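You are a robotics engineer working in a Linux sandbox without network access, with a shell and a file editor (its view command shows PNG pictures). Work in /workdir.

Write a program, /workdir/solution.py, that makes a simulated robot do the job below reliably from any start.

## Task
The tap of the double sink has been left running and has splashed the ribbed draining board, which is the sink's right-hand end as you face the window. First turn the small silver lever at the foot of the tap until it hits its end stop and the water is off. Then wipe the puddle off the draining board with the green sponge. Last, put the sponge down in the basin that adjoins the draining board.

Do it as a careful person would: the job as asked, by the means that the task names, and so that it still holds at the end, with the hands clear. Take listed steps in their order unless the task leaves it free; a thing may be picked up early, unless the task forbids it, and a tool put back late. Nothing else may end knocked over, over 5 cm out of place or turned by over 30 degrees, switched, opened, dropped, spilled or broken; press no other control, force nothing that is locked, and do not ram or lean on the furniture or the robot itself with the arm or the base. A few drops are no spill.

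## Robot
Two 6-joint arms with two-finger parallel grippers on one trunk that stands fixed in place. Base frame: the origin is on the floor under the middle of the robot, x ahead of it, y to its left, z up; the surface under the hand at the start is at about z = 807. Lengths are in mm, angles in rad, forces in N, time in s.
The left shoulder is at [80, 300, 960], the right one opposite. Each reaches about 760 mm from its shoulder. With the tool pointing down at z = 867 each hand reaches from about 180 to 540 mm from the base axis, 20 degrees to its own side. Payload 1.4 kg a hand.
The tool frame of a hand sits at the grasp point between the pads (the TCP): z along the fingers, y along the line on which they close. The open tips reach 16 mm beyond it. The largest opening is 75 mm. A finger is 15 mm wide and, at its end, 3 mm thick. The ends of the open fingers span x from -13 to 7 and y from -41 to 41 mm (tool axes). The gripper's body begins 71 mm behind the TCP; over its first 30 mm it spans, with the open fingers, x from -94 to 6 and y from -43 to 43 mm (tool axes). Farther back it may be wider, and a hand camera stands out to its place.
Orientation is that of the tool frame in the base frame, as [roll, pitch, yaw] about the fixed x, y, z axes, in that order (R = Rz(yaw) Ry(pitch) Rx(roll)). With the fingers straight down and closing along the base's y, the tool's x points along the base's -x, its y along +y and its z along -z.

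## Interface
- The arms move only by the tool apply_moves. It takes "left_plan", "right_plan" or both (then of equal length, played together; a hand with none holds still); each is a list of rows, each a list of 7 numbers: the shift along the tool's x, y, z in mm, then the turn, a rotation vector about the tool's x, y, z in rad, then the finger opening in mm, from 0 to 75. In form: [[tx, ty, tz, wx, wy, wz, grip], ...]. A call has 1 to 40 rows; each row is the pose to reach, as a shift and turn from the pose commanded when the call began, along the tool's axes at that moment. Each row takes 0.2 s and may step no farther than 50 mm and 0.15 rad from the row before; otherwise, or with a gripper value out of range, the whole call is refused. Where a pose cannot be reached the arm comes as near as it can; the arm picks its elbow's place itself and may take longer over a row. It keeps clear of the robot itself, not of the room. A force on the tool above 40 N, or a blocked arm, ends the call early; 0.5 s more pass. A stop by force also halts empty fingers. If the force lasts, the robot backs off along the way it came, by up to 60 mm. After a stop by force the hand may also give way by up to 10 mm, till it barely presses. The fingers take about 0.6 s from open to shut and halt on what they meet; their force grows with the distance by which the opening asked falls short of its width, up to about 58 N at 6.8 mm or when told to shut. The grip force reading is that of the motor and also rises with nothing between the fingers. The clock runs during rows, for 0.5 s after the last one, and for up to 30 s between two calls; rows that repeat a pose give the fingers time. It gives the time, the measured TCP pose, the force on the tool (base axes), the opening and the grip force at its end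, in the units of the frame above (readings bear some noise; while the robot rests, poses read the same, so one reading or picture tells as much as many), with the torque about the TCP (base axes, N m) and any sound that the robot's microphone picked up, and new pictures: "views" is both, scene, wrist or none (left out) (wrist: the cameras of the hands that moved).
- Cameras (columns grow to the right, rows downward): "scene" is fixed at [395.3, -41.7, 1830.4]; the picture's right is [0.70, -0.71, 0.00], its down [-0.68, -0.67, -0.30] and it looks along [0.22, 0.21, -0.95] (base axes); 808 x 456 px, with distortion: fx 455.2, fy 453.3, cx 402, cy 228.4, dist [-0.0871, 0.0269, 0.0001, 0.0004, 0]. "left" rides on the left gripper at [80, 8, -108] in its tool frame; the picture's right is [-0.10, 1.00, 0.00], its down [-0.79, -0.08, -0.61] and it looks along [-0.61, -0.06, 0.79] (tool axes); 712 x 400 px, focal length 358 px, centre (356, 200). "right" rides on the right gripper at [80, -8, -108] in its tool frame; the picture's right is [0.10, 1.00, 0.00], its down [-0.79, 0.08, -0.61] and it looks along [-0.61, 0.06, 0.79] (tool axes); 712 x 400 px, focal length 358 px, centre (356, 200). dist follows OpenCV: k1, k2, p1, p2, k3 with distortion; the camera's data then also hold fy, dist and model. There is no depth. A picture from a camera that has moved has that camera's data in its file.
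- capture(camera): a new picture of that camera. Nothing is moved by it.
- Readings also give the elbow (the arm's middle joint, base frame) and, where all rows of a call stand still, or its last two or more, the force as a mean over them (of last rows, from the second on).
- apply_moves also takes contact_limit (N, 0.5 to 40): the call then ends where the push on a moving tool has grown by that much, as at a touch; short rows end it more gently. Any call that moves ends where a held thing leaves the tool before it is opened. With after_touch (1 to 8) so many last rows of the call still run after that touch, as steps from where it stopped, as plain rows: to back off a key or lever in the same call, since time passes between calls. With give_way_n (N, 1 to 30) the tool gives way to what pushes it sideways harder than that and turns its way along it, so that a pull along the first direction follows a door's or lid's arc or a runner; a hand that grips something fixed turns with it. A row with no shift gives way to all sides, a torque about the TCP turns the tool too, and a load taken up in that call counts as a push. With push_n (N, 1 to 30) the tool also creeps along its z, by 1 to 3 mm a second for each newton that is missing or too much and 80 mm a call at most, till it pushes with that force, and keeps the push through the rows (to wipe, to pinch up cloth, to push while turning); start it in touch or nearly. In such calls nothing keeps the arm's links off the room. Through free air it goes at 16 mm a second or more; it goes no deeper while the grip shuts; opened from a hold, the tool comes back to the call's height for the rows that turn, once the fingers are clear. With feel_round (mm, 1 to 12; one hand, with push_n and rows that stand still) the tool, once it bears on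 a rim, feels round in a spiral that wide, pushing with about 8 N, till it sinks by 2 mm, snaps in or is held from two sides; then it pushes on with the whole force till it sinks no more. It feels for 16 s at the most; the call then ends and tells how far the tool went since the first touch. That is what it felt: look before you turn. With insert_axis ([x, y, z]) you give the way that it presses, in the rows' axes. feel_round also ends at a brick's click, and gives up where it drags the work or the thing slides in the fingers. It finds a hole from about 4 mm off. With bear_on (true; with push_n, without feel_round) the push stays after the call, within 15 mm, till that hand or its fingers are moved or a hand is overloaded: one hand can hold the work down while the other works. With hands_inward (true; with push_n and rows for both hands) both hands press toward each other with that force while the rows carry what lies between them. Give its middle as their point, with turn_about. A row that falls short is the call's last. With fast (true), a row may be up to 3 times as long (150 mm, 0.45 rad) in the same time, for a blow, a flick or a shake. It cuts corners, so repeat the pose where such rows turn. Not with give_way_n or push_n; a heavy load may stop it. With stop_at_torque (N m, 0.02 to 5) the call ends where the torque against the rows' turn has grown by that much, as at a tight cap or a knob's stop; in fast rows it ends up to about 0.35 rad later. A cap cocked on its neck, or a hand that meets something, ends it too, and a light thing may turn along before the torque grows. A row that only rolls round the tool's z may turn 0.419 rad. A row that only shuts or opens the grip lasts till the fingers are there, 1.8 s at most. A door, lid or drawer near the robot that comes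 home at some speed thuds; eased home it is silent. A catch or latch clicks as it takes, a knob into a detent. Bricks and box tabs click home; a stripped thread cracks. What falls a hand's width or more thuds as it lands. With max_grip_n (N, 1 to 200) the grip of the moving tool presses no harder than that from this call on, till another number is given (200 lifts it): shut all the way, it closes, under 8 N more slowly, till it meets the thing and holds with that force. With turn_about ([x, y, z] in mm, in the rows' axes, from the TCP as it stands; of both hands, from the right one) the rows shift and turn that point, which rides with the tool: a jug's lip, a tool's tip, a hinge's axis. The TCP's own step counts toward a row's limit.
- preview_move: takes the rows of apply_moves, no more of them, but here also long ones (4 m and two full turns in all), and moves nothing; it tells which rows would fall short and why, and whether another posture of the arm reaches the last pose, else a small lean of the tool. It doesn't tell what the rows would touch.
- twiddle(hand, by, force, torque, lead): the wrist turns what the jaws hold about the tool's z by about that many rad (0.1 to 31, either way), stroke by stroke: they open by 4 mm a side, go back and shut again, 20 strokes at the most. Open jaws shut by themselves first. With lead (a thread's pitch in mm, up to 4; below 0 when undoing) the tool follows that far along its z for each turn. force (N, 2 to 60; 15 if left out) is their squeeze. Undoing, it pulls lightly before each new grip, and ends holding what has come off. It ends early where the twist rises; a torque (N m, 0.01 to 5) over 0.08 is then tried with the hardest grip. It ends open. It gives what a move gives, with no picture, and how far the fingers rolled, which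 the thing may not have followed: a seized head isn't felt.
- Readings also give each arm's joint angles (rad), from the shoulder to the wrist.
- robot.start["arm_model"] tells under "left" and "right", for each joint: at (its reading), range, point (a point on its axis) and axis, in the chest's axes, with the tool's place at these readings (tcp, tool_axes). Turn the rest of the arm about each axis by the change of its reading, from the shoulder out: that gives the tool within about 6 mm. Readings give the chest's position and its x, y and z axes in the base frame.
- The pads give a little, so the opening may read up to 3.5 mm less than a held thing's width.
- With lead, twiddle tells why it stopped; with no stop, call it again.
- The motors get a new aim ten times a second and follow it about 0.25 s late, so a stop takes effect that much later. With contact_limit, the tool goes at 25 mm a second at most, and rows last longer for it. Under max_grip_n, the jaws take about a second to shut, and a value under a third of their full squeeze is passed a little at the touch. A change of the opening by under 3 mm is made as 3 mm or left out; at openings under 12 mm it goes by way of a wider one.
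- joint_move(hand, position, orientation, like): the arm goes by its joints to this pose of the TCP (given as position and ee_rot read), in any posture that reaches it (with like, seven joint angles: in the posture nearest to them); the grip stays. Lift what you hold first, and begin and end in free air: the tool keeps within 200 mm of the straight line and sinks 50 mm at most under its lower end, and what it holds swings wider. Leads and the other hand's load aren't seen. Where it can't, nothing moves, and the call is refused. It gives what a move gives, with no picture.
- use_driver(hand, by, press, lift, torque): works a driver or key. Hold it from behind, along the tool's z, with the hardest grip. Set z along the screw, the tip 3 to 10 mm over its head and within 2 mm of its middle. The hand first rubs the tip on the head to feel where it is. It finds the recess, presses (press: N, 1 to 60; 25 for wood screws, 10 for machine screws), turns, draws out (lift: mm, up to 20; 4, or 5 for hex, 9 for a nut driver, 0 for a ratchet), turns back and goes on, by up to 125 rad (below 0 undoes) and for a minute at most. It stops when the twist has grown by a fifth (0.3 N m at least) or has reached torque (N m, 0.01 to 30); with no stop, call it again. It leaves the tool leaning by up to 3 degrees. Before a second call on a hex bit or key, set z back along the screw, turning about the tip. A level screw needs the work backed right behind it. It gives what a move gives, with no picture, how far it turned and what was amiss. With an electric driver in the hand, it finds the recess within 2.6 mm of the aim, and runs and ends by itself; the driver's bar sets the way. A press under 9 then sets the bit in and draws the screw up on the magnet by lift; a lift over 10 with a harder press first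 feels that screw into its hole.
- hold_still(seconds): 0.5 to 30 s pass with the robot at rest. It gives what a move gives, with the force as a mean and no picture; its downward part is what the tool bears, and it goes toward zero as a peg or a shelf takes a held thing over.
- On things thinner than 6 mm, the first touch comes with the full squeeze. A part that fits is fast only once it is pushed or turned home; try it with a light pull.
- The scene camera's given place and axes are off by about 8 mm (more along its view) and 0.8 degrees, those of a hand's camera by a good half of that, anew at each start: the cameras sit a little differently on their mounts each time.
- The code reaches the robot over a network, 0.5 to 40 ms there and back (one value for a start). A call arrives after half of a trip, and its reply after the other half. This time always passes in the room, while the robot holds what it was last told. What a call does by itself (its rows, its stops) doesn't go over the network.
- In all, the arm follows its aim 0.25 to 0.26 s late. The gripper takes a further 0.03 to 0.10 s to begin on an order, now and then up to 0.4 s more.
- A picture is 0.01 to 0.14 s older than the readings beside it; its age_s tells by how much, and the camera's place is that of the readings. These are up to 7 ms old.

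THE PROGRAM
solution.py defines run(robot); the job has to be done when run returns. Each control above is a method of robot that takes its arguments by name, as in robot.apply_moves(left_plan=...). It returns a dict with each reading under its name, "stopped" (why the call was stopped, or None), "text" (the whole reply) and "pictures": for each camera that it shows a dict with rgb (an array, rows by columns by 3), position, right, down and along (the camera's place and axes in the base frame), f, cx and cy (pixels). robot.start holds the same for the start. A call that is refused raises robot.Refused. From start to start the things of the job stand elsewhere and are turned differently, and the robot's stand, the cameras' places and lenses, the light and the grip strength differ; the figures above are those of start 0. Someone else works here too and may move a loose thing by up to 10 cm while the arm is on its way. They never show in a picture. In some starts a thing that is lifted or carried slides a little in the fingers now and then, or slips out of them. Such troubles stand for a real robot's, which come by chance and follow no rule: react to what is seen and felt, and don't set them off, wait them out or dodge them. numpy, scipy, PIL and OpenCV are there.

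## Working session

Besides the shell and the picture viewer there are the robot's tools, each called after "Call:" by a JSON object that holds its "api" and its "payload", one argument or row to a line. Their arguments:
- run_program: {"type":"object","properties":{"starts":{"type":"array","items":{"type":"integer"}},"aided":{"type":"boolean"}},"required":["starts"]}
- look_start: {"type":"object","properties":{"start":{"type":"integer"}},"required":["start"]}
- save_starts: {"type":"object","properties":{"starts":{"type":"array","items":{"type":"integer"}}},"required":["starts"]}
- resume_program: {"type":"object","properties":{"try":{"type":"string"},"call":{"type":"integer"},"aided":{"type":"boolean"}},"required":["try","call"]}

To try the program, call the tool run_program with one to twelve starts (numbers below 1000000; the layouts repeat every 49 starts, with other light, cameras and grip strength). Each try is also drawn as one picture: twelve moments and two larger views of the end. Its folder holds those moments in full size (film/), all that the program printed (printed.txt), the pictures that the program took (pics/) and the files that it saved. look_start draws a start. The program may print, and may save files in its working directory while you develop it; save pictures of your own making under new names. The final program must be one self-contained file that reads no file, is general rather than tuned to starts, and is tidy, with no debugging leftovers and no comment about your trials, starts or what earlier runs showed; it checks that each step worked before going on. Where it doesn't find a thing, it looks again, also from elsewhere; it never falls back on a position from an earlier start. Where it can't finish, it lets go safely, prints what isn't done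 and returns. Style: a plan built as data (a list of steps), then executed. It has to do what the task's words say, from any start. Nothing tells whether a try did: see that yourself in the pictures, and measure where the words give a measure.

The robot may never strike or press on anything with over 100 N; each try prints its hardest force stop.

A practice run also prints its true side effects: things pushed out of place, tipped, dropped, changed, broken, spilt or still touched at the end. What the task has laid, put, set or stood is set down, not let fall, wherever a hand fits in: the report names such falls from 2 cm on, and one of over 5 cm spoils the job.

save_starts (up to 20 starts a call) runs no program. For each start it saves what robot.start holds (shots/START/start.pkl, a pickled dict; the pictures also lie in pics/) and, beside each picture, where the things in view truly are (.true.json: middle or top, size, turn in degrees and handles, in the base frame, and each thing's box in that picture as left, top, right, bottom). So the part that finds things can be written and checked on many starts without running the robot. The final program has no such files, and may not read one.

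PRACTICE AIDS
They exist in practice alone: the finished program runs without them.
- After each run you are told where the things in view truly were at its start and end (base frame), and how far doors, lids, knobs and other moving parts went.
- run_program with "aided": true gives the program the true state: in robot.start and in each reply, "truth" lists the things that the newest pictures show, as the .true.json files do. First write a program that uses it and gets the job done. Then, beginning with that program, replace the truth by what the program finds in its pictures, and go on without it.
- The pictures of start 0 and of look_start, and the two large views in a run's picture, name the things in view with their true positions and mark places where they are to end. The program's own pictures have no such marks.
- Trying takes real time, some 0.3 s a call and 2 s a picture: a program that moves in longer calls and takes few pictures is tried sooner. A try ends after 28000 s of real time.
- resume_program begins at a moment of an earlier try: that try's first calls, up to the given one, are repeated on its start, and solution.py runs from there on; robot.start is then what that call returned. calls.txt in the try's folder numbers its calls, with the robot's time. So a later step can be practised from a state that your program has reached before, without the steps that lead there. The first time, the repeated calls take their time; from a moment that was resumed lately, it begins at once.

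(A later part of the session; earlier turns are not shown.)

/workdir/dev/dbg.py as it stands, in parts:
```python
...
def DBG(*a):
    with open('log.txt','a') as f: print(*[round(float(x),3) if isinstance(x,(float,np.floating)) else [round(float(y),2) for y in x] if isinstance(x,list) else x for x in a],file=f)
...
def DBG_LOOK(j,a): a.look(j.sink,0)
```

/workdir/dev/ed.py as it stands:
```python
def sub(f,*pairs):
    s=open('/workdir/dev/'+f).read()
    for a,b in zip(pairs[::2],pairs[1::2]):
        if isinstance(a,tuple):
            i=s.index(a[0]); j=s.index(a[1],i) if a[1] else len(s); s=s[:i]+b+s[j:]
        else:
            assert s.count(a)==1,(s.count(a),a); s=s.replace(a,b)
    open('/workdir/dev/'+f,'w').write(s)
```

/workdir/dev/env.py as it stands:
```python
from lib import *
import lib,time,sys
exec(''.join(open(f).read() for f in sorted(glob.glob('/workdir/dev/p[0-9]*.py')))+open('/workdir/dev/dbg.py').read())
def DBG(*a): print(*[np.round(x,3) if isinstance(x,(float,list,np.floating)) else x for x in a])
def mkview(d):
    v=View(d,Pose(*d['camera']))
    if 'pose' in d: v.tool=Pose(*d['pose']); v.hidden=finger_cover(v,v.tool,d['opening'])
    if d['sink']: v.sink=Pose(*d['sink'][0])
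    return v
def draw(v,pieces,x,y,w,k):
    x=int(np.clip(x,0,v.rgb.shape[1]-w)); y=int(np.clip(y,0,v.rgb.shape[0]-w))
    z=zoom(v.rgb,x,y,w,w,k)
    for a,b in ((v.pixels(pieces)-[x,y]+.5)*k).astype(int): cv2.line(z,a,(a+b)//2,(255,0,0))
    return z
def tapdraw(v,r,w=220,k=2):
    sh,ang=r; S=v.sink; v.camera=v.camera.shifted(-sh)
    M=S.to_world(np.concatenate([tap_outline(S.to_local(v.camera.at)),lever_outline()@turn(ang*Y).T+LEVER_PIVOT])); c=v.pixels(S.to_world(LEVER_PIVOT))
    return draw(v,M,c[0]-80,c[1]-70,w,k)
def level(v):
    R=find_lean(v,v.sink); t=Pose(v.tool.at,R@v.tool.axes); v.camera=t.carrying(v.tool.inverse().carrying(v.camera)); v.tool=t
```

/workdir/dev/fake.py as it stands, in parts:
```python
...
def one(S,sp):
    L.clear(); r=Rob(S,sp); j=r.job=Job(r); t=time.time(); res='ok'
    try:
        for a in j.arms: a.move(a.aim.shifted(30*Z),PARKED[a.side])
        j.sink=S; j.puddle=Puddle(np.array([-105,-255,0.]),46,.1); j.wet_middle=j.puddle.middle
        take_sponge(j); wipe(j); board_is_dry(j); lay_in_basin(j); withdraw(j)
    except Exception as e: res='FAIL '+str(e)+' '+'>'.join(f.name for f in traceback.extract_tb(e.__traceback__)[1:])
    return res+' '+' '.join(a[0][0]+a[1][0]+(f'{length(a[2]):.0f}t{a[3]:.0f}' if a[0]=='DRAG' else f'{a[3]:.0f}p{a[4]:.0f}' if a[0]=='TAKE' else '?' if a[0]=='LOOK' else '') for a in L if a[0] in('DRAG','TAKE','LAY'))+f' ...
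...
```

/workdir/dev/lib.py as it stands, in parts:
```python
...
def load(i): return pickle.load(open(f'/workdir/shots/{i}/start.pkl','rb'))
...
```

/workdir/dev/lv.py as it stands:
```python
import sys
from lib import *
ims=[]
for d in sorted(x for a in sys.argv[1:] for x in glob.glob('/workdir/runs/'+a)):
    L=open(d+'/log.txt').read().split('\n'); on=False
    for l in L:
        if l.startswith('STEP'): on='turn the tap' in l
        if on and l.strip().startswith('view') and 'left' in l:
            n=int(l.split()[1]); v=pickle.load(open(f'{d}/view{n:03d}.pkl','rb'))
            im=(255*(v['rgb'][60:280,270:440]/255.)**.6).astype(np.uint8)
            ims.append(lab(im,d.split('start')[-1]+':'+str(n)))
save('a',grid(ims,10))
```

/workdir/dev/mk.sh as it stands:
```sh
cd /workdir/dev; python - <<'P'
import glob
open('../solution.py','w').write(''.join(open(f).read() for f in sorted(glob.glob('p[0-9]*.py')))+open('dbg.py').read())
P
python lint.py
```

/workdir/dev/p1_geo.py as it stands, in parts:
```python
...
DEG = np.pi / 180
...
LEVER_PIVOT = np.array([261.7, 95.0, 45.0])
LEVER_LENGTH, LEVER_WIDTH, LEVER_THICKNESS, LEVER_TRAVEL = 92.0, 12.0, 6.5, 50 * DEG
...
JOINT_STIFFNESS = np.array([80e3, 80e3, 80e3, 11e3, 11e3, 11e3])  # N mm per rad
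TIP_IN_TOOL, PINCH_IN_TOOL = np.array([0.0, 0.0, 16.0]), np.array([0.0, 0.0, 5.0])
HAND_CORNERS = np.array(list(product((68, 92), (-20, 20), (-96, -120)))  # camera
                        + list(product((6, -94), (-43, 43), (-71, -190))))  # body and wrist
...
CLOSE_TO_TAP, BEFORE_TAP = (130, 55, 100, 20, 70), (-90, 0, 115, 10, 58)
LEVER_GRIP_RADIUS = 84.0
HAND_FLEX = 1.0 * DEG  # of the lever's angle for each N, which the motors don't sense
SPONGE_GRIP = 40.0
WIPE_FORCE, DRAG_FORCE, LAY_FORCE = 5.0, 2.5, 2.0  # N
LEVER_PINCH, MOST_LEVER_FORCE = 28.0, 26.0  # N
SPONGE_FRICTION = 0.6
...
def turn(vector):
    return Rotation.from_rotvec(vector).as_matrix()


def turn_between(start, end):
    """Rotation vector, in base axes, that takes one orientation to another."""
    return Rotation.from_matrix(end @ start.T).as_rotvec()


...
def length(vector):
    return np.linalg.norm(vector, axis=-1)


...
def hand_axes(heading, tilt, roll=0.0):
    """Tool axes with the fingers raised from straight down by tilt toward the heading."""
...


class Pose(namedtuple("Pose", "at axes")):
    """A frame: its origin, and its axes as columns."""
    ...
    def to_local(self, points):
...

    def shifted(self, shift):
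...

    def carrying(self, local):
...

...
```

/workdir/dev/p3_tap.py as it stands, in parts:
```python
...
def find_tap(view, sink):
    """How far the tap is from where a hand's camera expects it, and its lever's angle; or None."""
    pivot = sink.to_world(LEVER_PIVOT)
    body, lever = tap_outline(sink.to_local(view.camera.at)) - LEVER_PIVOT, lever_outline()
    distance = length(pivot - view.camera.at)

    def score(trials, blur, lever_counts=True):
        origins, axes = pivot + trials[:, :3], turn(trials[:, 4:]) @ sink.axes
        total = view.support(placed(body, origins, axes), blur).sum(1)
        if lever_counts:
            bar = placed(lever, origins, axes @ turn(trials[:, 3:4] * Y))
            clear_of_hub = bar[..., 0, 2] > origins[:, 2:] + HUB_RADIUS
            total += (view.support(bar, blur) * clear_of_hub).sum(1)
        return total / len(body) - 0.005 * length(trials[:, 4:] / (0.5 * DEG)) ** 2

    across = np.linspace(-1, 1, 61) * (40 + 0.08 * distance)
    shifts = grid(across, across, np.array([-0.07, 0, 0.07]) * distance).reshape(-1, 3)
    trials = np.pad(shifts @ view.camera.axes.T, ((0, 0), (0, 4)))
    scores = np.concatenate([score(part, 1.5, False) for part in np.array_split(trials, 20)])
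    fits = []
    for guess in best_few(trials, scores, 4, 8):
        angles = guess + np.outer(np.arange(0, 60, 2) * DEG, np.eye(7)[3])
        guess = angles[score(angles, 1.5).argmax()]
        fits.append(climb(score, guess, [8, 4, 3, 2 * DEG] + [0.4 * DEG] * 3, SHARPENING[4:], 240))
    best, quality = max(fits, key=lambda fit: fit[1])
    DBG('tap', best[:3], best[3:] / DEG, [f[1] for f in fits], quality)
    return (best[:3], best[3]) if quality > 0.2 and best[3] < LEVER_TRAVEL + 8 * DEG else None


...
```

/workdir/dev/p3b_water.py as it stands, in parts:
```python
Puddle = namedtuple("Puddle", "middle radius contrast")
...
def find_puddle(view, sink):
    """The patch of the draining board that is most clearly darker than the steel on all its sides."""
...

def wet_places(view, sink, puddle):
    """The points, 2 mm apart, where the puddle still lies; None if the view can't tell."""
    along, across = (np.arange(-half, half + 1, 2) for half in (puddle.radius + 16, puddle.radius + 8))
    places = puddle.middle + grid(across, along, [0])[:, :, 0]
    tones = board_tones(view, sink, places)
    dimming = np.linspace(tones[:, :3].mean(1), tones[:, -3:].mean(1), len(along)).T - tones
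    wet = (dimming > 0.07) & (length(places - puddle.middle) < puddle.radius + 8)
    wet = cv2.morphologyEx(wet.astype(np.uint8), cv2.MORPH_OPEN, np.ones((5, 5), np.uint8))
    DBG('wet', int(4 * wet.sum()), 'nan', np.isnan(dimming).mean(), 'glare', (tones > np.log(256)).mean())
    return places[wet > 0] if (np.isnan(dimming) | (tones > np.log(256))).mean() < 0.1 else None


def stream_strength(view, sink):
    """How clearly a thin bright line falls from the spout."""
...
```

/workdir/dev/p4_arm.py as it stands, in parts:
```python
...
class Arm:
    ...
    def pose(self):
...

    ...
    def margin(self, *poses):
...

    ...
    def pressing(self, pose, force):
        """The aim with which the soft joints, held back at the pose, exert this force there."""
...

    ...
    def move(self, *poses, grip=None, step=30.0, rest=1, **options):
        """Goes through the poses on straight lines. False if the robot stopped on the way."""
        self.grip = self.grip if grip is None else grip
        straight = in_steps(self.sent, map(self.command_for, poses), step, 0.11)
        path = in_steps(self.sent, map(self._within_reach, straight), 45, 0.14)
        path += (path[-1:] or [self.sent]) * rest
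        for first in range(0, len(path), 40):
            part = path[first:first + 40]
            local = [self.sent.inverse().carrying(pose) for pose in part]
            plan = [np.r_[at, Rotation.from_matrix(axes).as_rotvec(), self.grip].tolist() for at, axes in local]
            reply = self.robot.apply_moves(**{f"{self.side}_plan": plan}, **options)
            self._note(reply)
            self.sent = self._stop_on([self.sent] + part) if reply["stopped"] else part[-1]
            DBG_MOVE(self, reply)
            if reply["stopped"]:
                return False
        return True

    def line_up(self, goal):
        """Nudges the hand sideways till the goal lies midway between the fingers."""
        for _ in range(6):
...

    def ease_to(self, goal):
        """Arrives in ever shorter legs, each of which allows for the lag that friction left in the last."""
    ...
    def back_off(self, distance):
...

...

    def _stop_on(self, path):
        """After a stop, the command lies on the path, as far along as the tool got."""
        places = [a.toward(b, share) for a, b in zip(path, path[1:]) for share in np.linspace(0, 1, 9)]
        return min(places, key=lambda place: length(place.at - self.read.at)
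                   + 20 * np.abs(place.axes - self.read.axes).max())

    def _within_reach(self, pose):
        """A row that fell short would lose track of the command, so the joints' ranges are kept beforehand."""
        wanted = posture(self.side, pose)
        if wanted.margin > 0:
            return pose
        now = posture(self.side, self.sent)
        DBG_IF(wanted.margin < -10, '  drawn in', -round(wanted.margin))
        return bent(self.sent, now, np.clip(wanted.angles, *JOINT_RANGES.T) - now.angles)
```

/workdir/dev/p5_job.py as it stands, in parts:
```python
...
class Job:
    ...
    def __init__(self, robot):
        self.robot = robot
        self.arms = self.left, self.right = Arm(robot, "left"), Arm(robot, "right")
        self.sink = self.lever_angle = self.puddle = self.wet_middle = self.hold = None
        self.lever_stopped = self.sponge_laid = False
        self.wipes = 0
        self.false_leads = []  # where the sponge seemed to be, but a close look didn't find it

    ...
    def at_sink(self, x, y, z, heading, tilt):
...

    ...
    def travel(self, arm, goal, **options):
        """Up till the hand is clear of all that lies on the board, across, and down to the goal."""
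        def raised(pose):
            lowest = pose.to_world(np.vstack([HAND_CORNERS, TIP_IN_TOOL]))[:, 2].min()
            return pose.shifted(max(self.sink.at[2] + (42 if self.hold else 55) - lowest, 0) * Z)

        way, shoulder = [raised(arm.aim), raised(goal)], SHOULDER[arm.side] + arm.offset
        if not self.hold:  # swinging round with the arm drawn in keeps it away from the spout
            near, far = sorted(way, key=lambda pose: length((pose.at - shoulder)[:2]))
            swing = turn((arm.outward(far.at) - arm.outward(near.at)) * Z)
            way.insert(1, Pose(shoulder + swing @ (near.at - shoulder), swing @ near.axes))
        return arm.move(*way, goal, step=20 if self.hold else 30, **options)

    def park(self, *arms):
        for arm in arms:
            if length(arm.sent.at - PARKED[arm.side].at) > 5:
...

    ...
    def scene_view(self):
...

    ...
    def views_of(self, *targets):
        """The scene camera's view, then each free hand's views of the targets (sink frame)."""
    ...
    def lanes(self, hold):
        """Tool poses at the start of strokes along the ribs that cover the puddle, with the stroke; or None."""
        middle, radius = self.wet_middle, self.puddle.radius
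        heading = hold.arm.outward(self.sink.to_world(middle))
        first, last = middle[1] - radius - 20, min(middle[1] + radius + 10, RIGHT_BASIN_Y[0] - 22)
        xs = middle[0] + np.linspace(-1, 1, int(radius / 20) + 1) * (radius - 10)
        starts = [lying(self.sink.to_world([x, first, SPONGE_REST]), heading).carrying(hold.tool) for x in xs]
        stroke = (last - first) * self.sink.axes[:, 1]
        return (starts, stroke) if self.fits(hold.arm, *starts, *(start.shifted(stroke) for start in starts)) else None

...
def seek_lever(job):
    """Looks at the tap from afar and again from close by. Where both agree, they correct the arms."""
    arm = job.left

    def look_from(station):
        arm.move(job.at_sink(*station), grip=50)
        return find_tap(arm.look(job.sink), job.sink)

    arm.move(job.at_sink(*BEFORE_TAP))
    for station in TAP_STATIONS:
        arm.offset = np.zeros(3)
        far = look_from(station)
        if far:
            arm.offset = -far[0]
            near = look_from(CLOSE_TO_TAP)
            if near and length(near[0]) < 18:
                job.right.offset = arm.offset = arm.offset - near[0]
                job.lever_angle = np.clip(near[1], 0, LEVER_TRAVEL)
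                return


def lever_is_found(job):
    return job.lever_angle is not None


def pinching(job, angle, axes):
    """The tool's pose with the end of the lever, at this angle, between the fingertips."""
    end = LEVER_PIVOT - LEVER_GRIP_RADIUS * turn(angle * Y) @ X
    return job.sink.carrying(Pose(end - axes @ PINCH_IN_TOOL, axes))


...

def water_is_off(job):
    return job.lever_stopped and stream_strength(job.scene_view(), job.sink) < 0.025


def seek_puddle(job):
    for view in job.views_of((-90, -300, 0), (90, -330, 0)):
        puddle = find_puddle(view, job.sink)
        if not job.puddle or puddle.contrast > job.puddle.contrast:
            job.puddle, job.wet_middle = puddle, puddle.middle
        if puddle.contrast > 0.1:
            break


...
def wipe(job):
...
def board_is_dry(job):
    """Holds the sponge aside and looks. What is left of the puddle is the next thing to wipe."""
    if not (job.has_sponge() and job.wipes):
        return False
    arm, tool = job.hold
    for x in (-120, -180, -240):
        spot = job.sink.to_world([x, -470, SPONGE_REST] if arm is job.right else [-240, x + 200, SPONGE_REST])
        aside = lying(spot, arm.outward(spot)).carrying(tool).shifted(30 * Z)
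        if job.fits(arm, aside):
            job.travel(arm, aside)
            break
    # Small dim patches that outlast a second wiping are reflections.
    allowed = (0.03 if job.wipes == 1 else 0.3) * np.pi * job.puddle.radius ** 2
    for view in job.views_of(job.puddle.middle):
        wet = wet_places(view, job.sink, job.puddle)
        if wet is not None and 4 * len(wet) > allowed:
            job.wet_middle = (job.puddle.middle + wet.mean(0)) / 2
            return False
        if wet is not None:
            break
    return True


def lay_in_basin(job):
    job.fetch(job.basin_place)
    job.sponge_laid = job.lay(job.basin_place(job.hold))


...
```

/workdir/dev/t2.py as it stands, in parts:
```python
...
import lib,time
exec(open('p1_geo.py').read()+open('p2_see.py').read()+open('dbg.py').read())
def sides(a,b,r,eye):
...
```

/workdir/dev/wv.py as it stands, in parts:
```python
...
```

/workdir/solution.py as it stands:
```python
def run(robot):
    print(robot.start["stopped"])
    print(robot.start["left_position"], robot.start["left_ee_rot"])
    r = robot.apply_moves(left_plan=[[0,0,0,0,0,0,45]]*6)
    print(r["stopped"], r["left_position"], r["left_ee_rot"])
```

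```bash
cd /workdir/dev && cp p5_job.py old_pinch_job.txt && python - <<'E'
from ed import sub
sub('p4_arm.py','self.sent = self._stop_on([self.sent] + part) if','self.sent = self.read if',('    def _stop_on','    def _within_reach'),'')
sub('p1_geo.py',('TIP_IN_TOOL, PINCH_IN_TOOL','HAND_CORNERS'),'TIP_IN_TOOL, FINGER_BACK = np.array([0.0, 0.0, 16.0]), 6.0\n',
('LEVER_GRIP_RADIUS','SPONGE_GRIP'),'''HAND_FLEX = 1.0  # mm for each N, which the motors don't sense
''','SPONGE_GRIP = 40.0','LEVER_GRIP, SPONGE_GRIP = 6.0, 40.0','LEVER_PINCH, MOST_LEVER_FORCE = 28.0, 26.0','LEAST_LEVER_FORCE, MOST_LEVER_FORCE = 2.0, 26.0')
sub('p5_job.py',('def pinching(job','def water_is_off'),'''def on_lever(job, angle, axes):
    """The tool's pose with the backs of its nearly shut fingers lying on the lever's end."""
    end = LEVER_PIVOT + turn(angle * Y) @ [-LEVER_LENGTH, 0, LEVER_THICKNESS / 2]
    overlap = np.interp(angle, [0, LEVER_TRAVEL], [26, 16])
    return job.sink.carrying(Pose(end - axes @ (TIP_IN_TOOL + [FINGER_BACK, 0, -overlap]), axes))


def push_lever_down(job, axes):
    """Follows the lever's arc with just the force that keeps it going. True if it ends at the stop."""
    arm, angles = job.left, np.arange(-30, 70, 5) * DEG
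    heights = [on_lever(job, angle, axes).at[2] for angle in angles]
    angle, force, stalls = LEVER_TRAVEL, LEAST_LEVER_FORCE, 0
    while stalls < 3:
        ahead = np.clip(angle - 6 * DEG, 0, LEVER_TRAVEL)
        push = -force * job.sink.axes @ turn(min(ahead, 15 * DEG) * Y) @ Z
        aim = arm.pressing(on_lever(job, ahead, axes).shifted(HAND_FLEX * push), push)
        if force > MOST_LEVER_FORCE or angle < -12 * DEG or not arm.move(aim, step=10):
            return False
        before, angle = angle, np.interp(arm.pose.at[2] + HAND_FLEX * force, heights, angles)
        DBG('lever', force, angle / DEG, (arm.pose.at - on_lever(job, angle, axes).at) @ arm.pose.axes, turn_between(job.sink.axes @ axes, arm.pose.axes) / DEG)
        DBG_LOOK(job, arm)
        stuck = before - angle < 1.2 * DEG
        stalls = stalls + 1 if stuck and angle < 7 * DEG else 0
        force += 0.9 if stuck else -0.9 if before - angle > 12 * DEG and force > LEAST_LEVER_FORCE else 0
    return True


def turn_lever(job):
    """Comes in level, under the spout and to the right of the water, and turns the lever down."""
    arm = job.left
    choices = [hand_axes(heading * DEG, tilt * DEG) for heading in (20, 15, 10, 5, 0) for tilt in (90, 95)]
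    axes = max(choices, key=lambda axes: min(arm.margin(on_lever(job, LEVER_TRAVEL, axes)), 6))
    over = on_lever(job, LEVER_TRAVEL, axes).shifted(10 * Z)
    before = over.shifted(-40 * over.axes[:, 2] + 8 * Z)
    if job.sink.to_local(arm.pose.at)[0] < 0:
        arm.move(job.at_sink(*BEFORE_TAP), job.at_sink(*CLOSE_TO_TAP))
    job.lever_stopped = False
    if arm.move(before, step=15, grip=LEVER_GRIP) and arm.ease_to(over):
        arm.line_up(over)
        DBG_LOOK(job, arm)
        job.lever_stopped = push_lever_down(job, axes)
        DBG_LOOK(job, arm)
    arm.move(arm.pose.shifted(12 * Z), step=20)
    arm.back_off(60)
    arm.move(job.at_sink(*BEFORE_TAP))
    job.park(arm)


''')
E
bash mk.sh; echo 'PLAN[3:]=[]' >> ../solution.py
```

```text
undefined set() unused set()
```

Call:
{"api": "run_program", "payload": {
  "starts": [17,23,1001,1005],
  "aided": true
}}

```text
start 17: the program ran to its end; ended at 52 s after 57 calls; force stops 0; side effects: sponge was laid on the spill, not wiped over it; picture: runs/020_start17/film.png
truly, at the start (base frame, mm): tap lever middle [787.0, 333.0, 901.0], turned to 50.0 degrees (shut 0.0, open 50.0); sponge middle [690.0, -109.0, 858.0]; right sink top [549.0, 212.0, 676.0], turned -174.0 degrees; swivel spout middle [714.0, 360.0, 1092.0], turned to 0.0 degrees (shut -50.0, open 30.0); soap bar middle [812.0, 222.0, 854.0], turned -169.0 degrees; soap dish middle [812.0, 222.0, 849.0], turned -174.0 degrees
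truly, at the end (base frame, mm): tap lever middle [780.0, 332.0, 886.0], turned to -0.0 degrees (shut 0.0, open 50.0); sponge middle [690.0, -109.0, 858.0]; right sink top [549.0, 212.0, 676.0], turned -174.0 degrees; swivel spout middle [714.0, 360.0, 1092.0], turned to 0.0 degrees (shut -50.0, open 30.0)
truly, parts that move: tap lever turns from 0 (shut) to 50 (open) degrees: 50 at the start, -0 to 50 on the way, -0 at the end; swivel spout turns from -50 (shut) to 30 (open) degrees: 0 at the start, 0 to 0 on the way, 0 at the end
The tap is off, the board is wiped and the sponge lies in the basin.

start 23: the program ran to its end; ended at 88 s after 89 calls; force stops 0; side effects: sponge was laid on the spill, not wiped over it; picture: runs/020_start23/film.png
truly, at the start (base frame, mm): tap lever middle [848.0, 225.0, 909.0], turned to 50.0 degrees (shut 0.0, open 50.0); sponge middle [640.0, -146.0, 866.0]; right sink top [591.0, 151.0, 684.0], turned 175.0 degrees; swivel spout middle [782.0, 266.0, 1100.0], turned to 0.0 degrees (shut -50.0, open 30.0)
truly, at the end (base frame, mm): tap lever middle [841.0, 225.0, 894.0], turned to -0.0 degrees (shut 0.0, open 50.0); sponge middle [640.0, -146.0, 866.0]; right sink top [591.0, 151.0, 684.0], turned 175.0 degrees
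truly, parts that move: tap lever turns from 0 (shut) to 50 (open) degrees: 50 at the start, -0 to 50 on the way, -0 at the end; swivel spout turns from -50 (shut) to 30 (open) degrees: 0 at the start, -0.1 to 0 on the way, -0.1 at the end
The tap is off, the board is wiped and the sponge lies in the basin.

start 1001: the program ran to its end; ended at 51 s after 53 calls; force stops 0; side effects: sponge was laid on the spill, not wiped over it; picture: runs/020_start1001/film.png
truly, at the start (base frame, mm): tap lever middle [799.0, 282.0, 909.0], turned to 50.0 degrees (shut 0.0, open 50.0); sponge middle [707.0, -33.0, 865.0]; right sink top [551.0, 182.0, 684.0], turned -179.0 degrees; swivel spout middle [729.0, 316.0, 1099.0], turned to 0.0 degrees (shut -50.0, open 30.0); soap bar middle [814.0, 170.0, 862.0], turned -174.0 degrees; soap dish middle [814.0, 170.0, 857.0], turned -179.0 degrees
truly, at the end (base frame, mm): tap lever middle [792.0, 282.0, 894.0], turned to -0.0 degrees (shut 0.0, open 50.0); sponge middle [707.0, -33.0, 865.0]; right sink top [551.0, 182.0, 684.0], turned -179.0 degrees; swivel spout middle [729.0, 316.0, 1099.0], turned to -0.0 degrees (shut -50.0, open 30.0)
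truly, parts that move: tap lever turns from 0 (shut) to 50 (open) degrees: 50 at the start, -0 to 50 on the way, -0 at the end; swivel spout turns from -50 (shut) to 30 (open) degrees: 0 at the start, 0 to 0 on the way, -0 at the end
The tap is off, the board is wiped and the sponge lies in the basin.

start 1005: the program ran to its end; ended at 52 s after 53 calls; force stops 0; side effects: sponge was laid on the spill, not wiped over it; picture: runs/020_start1005/film.png
truly, at the start (base frame, mm): tap lever middle [811.0, 209.0, 901.0], turned to 50.0 degrees (shut 0.0, open 50.0); sponge middle [589.0, -289.0, 857.0]; right sink top [559.0, 122.0, 676.0], turned 178.0 degrees; swivel spout middle [743.0, 246.0, 1092.0], turned to 0.0 degrees (shut -50.0, open 30.0)
truly, at the end (base frame, mm): tap lever middle [805.0, 210.0, 886.0], turned to -0.0 degrees (shut 0.0, open 50.0); sponge middle [589.0, -289.0, 857.0]; right sink top [559.0, 122.0, 676.0], turned 178.0 degrees; swivel spout middle [743.0, 246.0, 1092.0], turned to -0.0 degrees (shut -50.0, open 30.0)
truly, parts that move: tap lever turns from 0 (shut) to 50 (open) degrees: 50 at the start, -0 to 50 on the way, -0 at the end; swivel spout turns from -50 (shut) to 30 (open) degrees: 0 at the start, 0 to 0 on the way, -0 at the end
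The tap is off, the board is wiped and the sponge lies in the basin.
```

```bash
cd /workdir/dev; cat > lg.py <<'E'
import sys,re,glob
for d in sorted(x for a in sys.argv[1:] for x in glob.glob('/workdir/runs/'+a)):
    o=[]
    for l in open(d+'/log.txt'):
        n=[float(x) for x in re.findall(r'-?\d+\.?\d*',l)]
        if l.startswith('lever'): o.append(f' {n[0]:.0f}:{n[1]:.0f}[{n[3]:.0f},{n[4]:.0f}]')
        if 'TRUE tap' in l: o.append(f'T{n[0]:.0f}')
        if 'stopped' in l or 'STEP turn' in l: o.append(' |')
    print(d.split('start')[-1],''.join(o)[:600])
E
python lg.py '020*'
```

```text
1001 T50 | 2:53[2,-7]T48 3:53[3,-7]T48 4:53[2,-8]T48 5:53[3,-8]T47 6:53[4,-8]T47 6:52[4,-8]T46 7:49[4,-7]T44 7:48[3,-8]T42 7:47[3,-8]T42 8:45[4,-7]T40 8:41[3,-7]T37 8:6[-1,-0]T-0 7:3[-0,-2] 7:3[-0,-2] 8:3[-1,-2] 9:3[-1,-2]
1005 T50 | 2:53[3,-9]T48 3:54[3,-8] 4:54[4,-9] 5:54[3,-9]T47 6:54[4,-9]T47 6:54[5,-10]T46 7:54[5,-10]T46 8:53[5,-10]T45 9:53[5,-10]T44 10:52[4,-10]T44 11:48[4,-9]T41 11:8[-5,3]T-0 10:4[-3,-0] 10:4[-3,-0] 11:4[-3,-0] 12:5[-3,-0]
17 T50 | 2:54[4,-10]T48 3:55[3,-10] 4:55[4,-11] 5:56[4,-12]T48 6:57[5,-12]T48 6:56[5,-12]T47 7:57[5,-13] 8:56[5,-13]T46 9:55[5,-12]T45 9:55[5,-13]T45 10:53[5,-12]T44 10:52[5,-11]T42 10:49[4,-10]T41 10:8[-4,2]T-0 9:6[-1,-0] 9:5[-2,-0] 10:5[-2,-1] 11:6[-2,-1]
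23 T50 | 2:52[2,-8]T47 3:52[1,-8] 4:53[1,-9] 5:53[2,-9]T47 6:54[2,-10] 6:54[2,-10]T47 7:54[2,-11] 8:54[2,-12]T46 9:55[2,-12]T46 10:54[2,-11]T46 11:54[2,-11]T46 12:54[2,-12]T46 13:54[2,-12]T45 14:53[3,-13]T45 15:53[3,-13]T44 16:52[3,-13]T43 16:52[3,-13]T42 17:50[3,-13]T40 17:8[-5,2]T-0 16:4[-4,-1] 16:5[-4,-1] 17:4[-4,-2] | | 2:8[-3,17] 2:2[1,4] 2:2[1,4] 3:2[2,4] 4:2[1,3]
```

```bash
cd /workdir/dev && python - <<'E'
from ed import sub
sub('p1_geo.py','HAND_FLEX = 1.0 ','HAND_FLEX = 0.65 ','TIP_IN_TOOL, FINGER_BACK = np.array([0.0, 0.0, 16.0]), 6.0','TIP_IN_TOOL, FINGER_BACKS = np.array([0.0, 0.0, 16.0]), np.array([9.0, 0.0, -4.0])')
sub('p5_job.py',('    overlap = np.interp','def push_lever_down'),'''    return job.sink.carrying(Pose(end - axes @ FINGER_BACKS, axes))


''','angle - 6 * DEG, 0, LEVER_TRAVEL','angle - (4 + 0.6 * force) * DEG, 0, LEVER_TRAVEL')
E
grep stopped ../runs/020_start23/log.txt | cut -c90-200; bash mk.sh; echo 'PLAN[3:]=[]' >> ../solution.py
```

```text
pped in row 3 (left hand): the arm was blocked (hand on something outside); the commanded pose is now the measu
undefined set() unused set()
```

Call:
{"api": "run_program", "payload": {
  "starts": [17,23,1009,44],
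  "aided": true
}}

```text
start 17: the program ran to its end; ended at 45 s after 45 calls; force stops 0; side effects: sponge was laid on the spill, not wiped over it; picture: runs/021_start17/film.png
truly, at the start (base frame, mm): tap lever middle [787.0, 333.0, 901.0], turned to 50.0 degrees (shut 0.0, open 50.0); sponge middle [690.0, -109.0, 858.0]; right sink top [549.0, 212.0, 676.0], turned -174.0 degrees; swivel spout middle [714.0, 360.0, 1092.0], turned to 0.0 degrees (shut -50.0, open 30.0); soap bar middle [812.0, 222.0, 854.0], turned -169.0 degrees; soap dish middle [812.0, 222.0, 849.0], turned -174.0 degrees
truly, at the end (base frame, mm): tap lever middle [780.0, 332.0, 886.0], turned to -0.0 degrees (shut 0.0, open 50.0); sponge middle [690.0, -109.0, 858.0]; right sink top [549.0, 212.0, 676.0], turned -174.0 degrees; swivel spout middle [714.0, 360.0, 1092.0], turned to -0.0 degrees (shut -50.0, open 30.0)
truly, parts that move: tap lever turns from 0 (shut) to 50 (open) degrees: 50 at the start, -0 to 50 on the way, -0 at the end; swivel spout turns from -50 (shut) to 30 (open) degrees: 0 at the start, 0 to 0 on the way, -0 at the end
The tap is off, the board is wiped and the sponge lies in the basin.

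start 23: the program ran to its end; ended at 53 s after 59 calls; force stops 0; side effects: sponge was laid on the spill, not wiped over it; picture: runs/021_start23/film.png
truly, at the start (base frame, mm): tap lever middle [848.0, 225.0, 909.0], turned to 50.0 degrees (shut 0.0, open 50.0); sponge middle [640.0, -146.0, 866.0]; right sink top [591.0, 151.0, 684.0], turned 175.0 degrees; swivel spout middle [782.0, 266.0, 1100.0], turned to 0.0 degrees (shut -50.0, open 30.0)
truly, at the end (base frame, mm): tap lever middle [841.0, 225.0, 894.0], turned to -0.0 degrees (shut 0.0, open 50.0); sponge middle [640.0, -146.0, 866.0]; right sink top [591.0, 151.0, 684.0], turned 175.0 degrees
truly, parts that move: tap lever turns from 0 (shut) to 50 (open) degrees: 50 at the start, -0 to 50 on the way, -0 at the end; swivel spout turns from -50 (shut) to 30 (open) degrees: 0 at the start, 0 to 0 on the way, -0 at the end
The tap is off, the board is wiped and the sponge lies in the basin.

start 1009: the program ran to its end; ended at 47 s after 45 calls; force stops 0; side effects: sponge was laid on the spill, not wiped over it; picture: runs/021_start1009/film.png
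truly, at the start (base frame, mm): tap lever middle [774.0, 245.0, 892.0], turned to 50.0 degrees (shut 0.0, open 50.0); sponge middle [537.0, -253.0, 848.0]; right sink top [530.0, 136.0, 667.0], turned -177.0 degrees; swivel spout middle [702.0, 276.0, 1082.0], turned to 0.0 degrees (shut -50.0, open 30.0); soap bar middle [792.0, 133.0, 845.0], turned -172.0 degrees; soap dish middle [792.0, 133.0, 840.0], turned -177.0 degrees
truly, at the end (base frame, mm): tap lever middle [767.0, 244.0, 877.0], turned to -0.0 degrees (shut 0.0, open 50.0); sponge middle [537.0, -253.0, 848.0]; right sink top [530.0, 136.0, 667.0], turned -177.0 degrees; swivel spout middle [702.0, 276.0, 1082.0], turned to -0.0 degrees (shut -50.0, open 30.0); cutlery pot middle [521.0, 734.0, 905.0], turned -169.0 degrees
truly, parts that move: tap lever turns from 0 (shut) to 50 (open) degrees: 50 at the start, -0 to 50 on the way, -0 at the end; swivel spout turns from -50 (shut) to 30 (open) degrees: 0 at the start, 0 to 0 on the way, -0 at the end
The tap is off, the board is wiped and the sponge lies in the basin.

start 44: the program ran to its end; ended at 48 s after 51 calls; force stops 0; side effects: sponge was laid on the spill, not wiped over it; picture: runs/021_start44/film.png
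truly, at the start (base frame, mm): tap lever middle [802.0, 504.0, 903.0], turned to 50.0 degrees (shut 0.0, open 50.0); sponge middle [732.0, 162.0, 859.0]; right sink top [566.0, 380.0, 678.0], turned -173.0 degrees; curtain ring middle [368.0, -110.0, 762.0], slid to -0.0 (shut 0.0, open 5.0); soap bar middle [828.0, 394.0, 856.0], turned -168.0 degrees; soap dish middle [828.0, 394.0, 851.0], turned -173.0 degrees
truly, at the end (base frame, mm): tap lever middle [795.0, 503.0, 888.0], turned to -0.0 degrees (shut 0.0, open 50.0); sponge middle [732.0, 162.0, 859.0]; right sink top [566.0, 380.0, 678.0], turned -173.0 degrees; swivel spout middle [729.0, 530.0, 1093.0], turned to -0.0 degrees (shut -50.0, open 30.0)
truly, parts that move: tap lever turns from 0 (shut) to 50 (open) degrees: 50 at the start, -0 to 50 on the way, -0 at the end; curtain ring slides from 0 (shut) to 5 (open) mm: -0 at the start, -0 to -0 on the way, -0 at the end; swivel spout turns from -50 (shut) to 30 (open) degrees: 0 at the start, 0 to 0 on the way, -0 at the end
The tap is off, the board is wiped and the sponge lies in the basin.
```

```bash
cd /workdir/dev && python lg.py '021*'; grep -h 'drawn in' ../runs/021*/log.txt | sort | uniq -c | head -5; python lv.py '021*23' '021*44'
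```

```text
1009 T50 | 2:51[1,-7]T48 3:51[1,-7]T48 4:51[1,-7]T48 5:48[2,-6]T45 5:46[2,-6]T42 5:42[1,-5]T39 5:32[0,-2]T30 5:8[1,0]T6 4:1[-0,-1]T-0 4:1[-1,-1] 5:1[-0,-1] 6:1[0,-1]
17 T50 | 2:52[2,-7]T48 3:52[3,-7]T48 4:51[3,-7]T48 5:50[3,-7]T46 6:47[3,-6]T44 6:43[3,-6]T40 6:40[3,-5]T37 6:14[-1,4]T12 5:2[-0,-1]T-0 4:1[-0,0] 5:1[0,0] 6:2[-0,-0]
23 T50 | 2:49[1,-4]T47 2:47[0,-4]T46 2:47[1,-4]T44 3:45[0,-4]T43 3:43[0,-4]T42 3:42[0,-4]T40 3:40[0,-4]T39 3:39[-0,-4]T38 3:38[-0,-4]T36 3:36[-0,-4]T35 3:35[-0,-4]T34 4:33[0,-4]T32 4:30[0,-4]T30 4:28[0,-3]T27 4:13[-0,2]T12 3:0[-0,-1]T-0 2:-0[-0,-0] 3:0[-0,-1] 4:0[-0,-1]
44 T50 | 2:51[1,-5]T48 3:51[1,-5]T48 4:50[1,-5]T47 5:48[1,-5]T46 5:46[1,-5]T44 5:44[1,-4]T42 5:42[1,-4]T40 5:40[1,-5]T38 5:38[1,-4]T36 5:35[1,-4]T34 5:15[-0,2]T13 4:1[0,-1]T-0 3:0[0,-1] 4:0[0,-0] 5:0[-0,-1]
```

View /workdir/v/a.png

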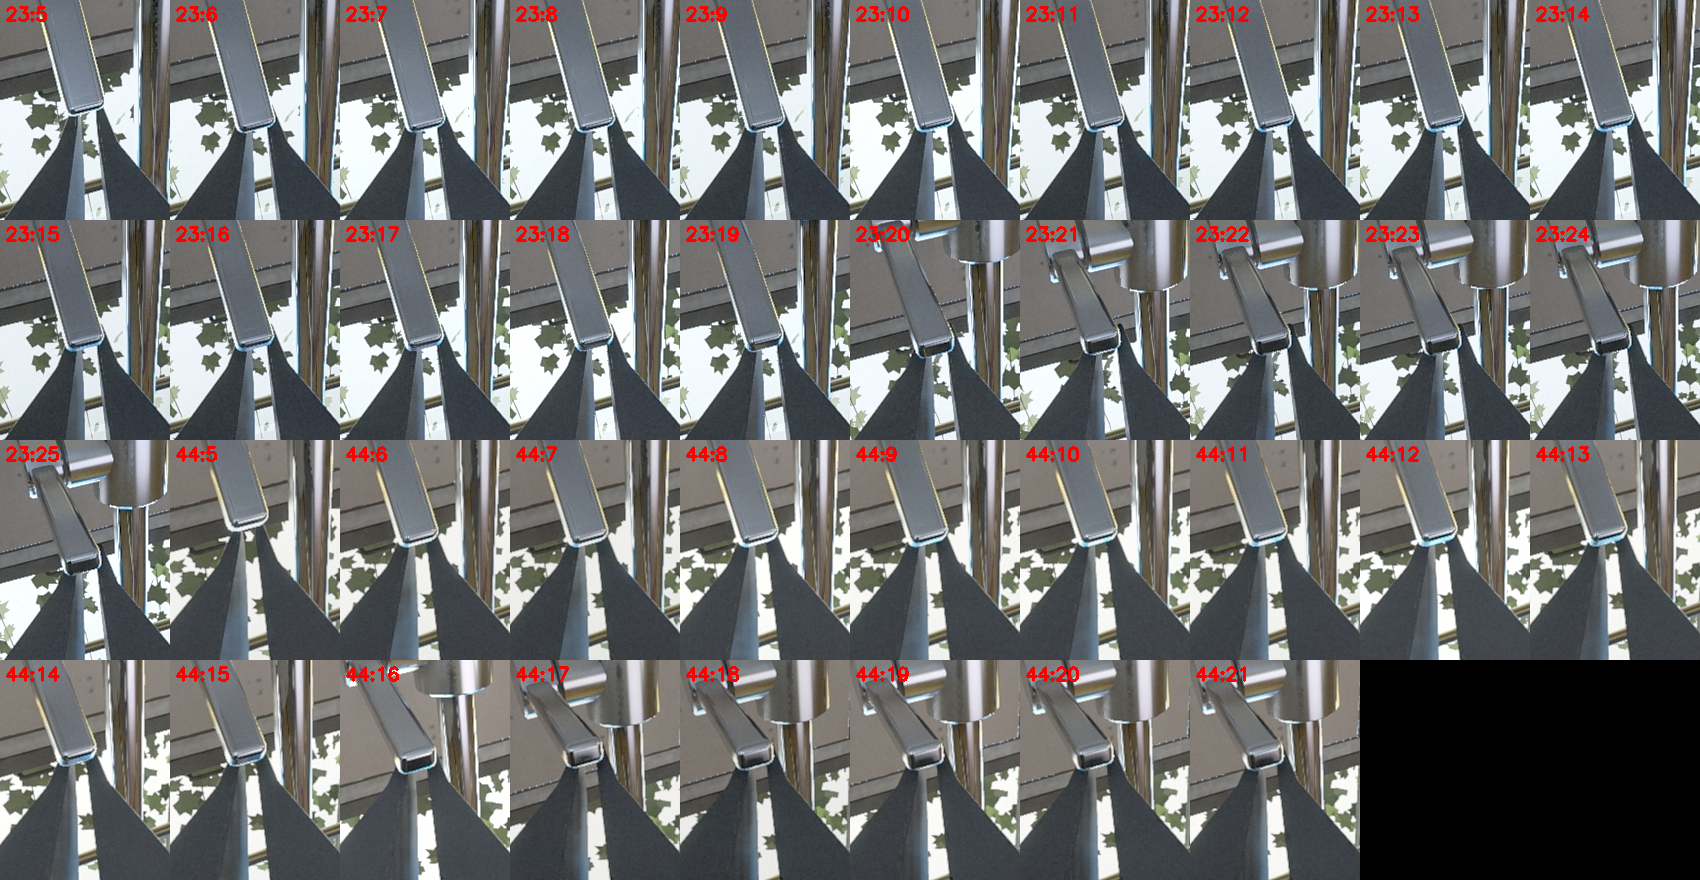

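```bash
cd /workdir/dev && python wv.py '017*1000' '017*1004' '017*1007' '017*1002' '017*1008'
```

```text
(no output)
```

View /workdir/v/a.png

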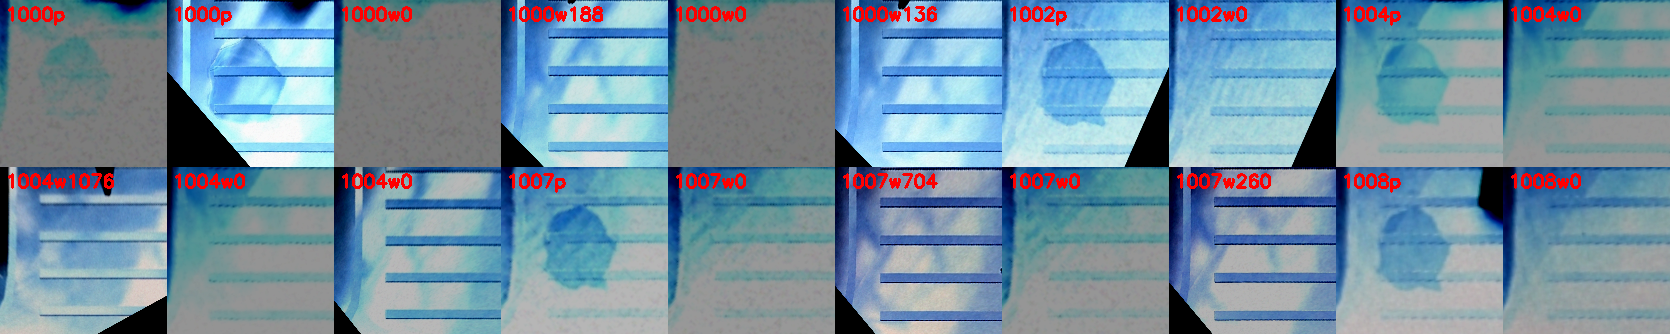

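```bash
cd /workdir/dev && python - <<'E'
from ed import sub
sub('p1_geo.py','2.0, 26.0','2.0, 16.0')
sub('p3_tap.py','''"""How far the tap is from where a hand's camera expects it, and its lever's angle; or None."""''','''"""How far the tap with its lever is from where a hand's camera expects it, or None."""''',
'return (best[:3], best[3]) if quality','return best[:3] if quality')
sub('p3b_water.py',"    return places[wet > 0] if (np.isnan(dimming) | (tones > np.log(256))).mean() < 0.1 else None",
"    glaring = tones > np.log(256)\n    return places[wet > 0] if np.isnan(dimming).mean() < 0.1 and glaring.mean() < 0.5 else None",
'def wet_places','def wet_share','''"""The points, 2 mm apart, where the puddle still lies; None if the view can't tell."""''','''"""The share of the puddle that still looks wet; None if the view can't tell."""''',
'return places[wet > 0] if','share = 4 * wet.sum() / (np.pi * puddle.radius ** 2)\n    return share if')
sub('p5_job.py','(4 + 0.6 * force)','(6 + 0.6 * force)',
'self.sink = self.lever_angle = self.puddle = self.wet_middle = self.hold = None','self.sink = self.puddle = self.hold = None',
'self.lever_stopped = self.sponge_laid = False\n        self.wipes = 0','self.lever_found = self.sponge_laid = False\n        self.lever_stops = self.wipes = 0',
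'        if far:\n            arm.offset = -far[0]','        if far is not None:\n            arm.offset = -far',
'if near and length(near[0]) < 18','if near is not None and length(near) < 18','arm.offset - near[0]','arm.offset - near',
'job.lever_angle = np.clip(near[1], 0, LEVER_TRAVEL)','job.lever_found = True','return job.lever_angle is not None','return job.lever_found',
'    job.lever_stopped = False\n','','job.lever_stopped = push','job.lever_stops += push',
'    return job.lever_stopped and stream_strength(job.scene_view(), job.sink) < 0.025','''    """A bright line that outlasts a second push to the stop is a reflection."""
    return job.lever_stops > 1 or job.lever_stops and stream_strength(job.scene_view(), job.sink) < 0.025''',
'''        DBG_LOOK(job, arm)
        stuck''','        stuck','''        DBG_LOOK(job, arm)
        job.lever_stops''','        job.lever_stops',
'        middle, radius = self.wet_middle, self.puddle.radius\n','        middle, radius, _ = self.puddle\n','job.puddle, job.wet_middle = puddle, puddle.middle','job.puddle = puddle',
'"""Holds the sponge aside and looks. What is left of the puddle is the next thing to wipe."""','"""Holds the sponge aside and looks. Small dim patches that outlast more wiping are reflections."""',
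('    # Small dim patches','def lay_in_basin'),'''    for view in job.views_of(job.puddle.middle):
        share = wet_share(view, job.sink, job.puddle)
        if share is not None:
            return share < np.interp(job.wipes, [1, 2, 3], [0.03, 0.25, 0.4])
    return job.wipes > 1


''',
'''        return arm.move(*way, goal, step=20 if self.hold else 30, **options)
''','''        arm.move(*way, goal, step=20 if self.hold else 30, **options)
        if length(arm.sent.at - arm.read.at) > 35:  # in free air, so the command was cut short
            arm.sent = arm.read
''')
sub('fake.py','; j.wet_middle=j.puddle.middle','','wet_places','wet_share')
E
cat > t16.py <<'E'
from env import *
import env
env.DBG=lambda *a:None
o=[]
for d in sorted(glob.glob('/workdir/runs/01[37]*')):
    for l in open(d+'/log.txt'):
        if l.strip().startswith('view'): n=int(l.split()[1])
        if l.startswith('puddle'):
            v=mkview(pickle.load(open(f'{d}/view{n:03d}.pkl','rb'))); p=find_puddle(v,v.sink); s=wet_share(v,v.sink,p if p.contrast>.09 else Puddle(np.array([-105,-257,0.]),46,0)); o.append(s and round(float(s),2))
print(o)
E
python t16.py; bash mk.sh
```

```text
[0.33, None, 1.14, 0.97, 0.97, 1.02, None, None, 0.98, 1.0, 1.08, None, None, 1.06, 1.0, None, None, 0.96, 1.05, 0.99, 1.01, 0.99, 0.98, 1.01]
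undefined set() unused set()
```

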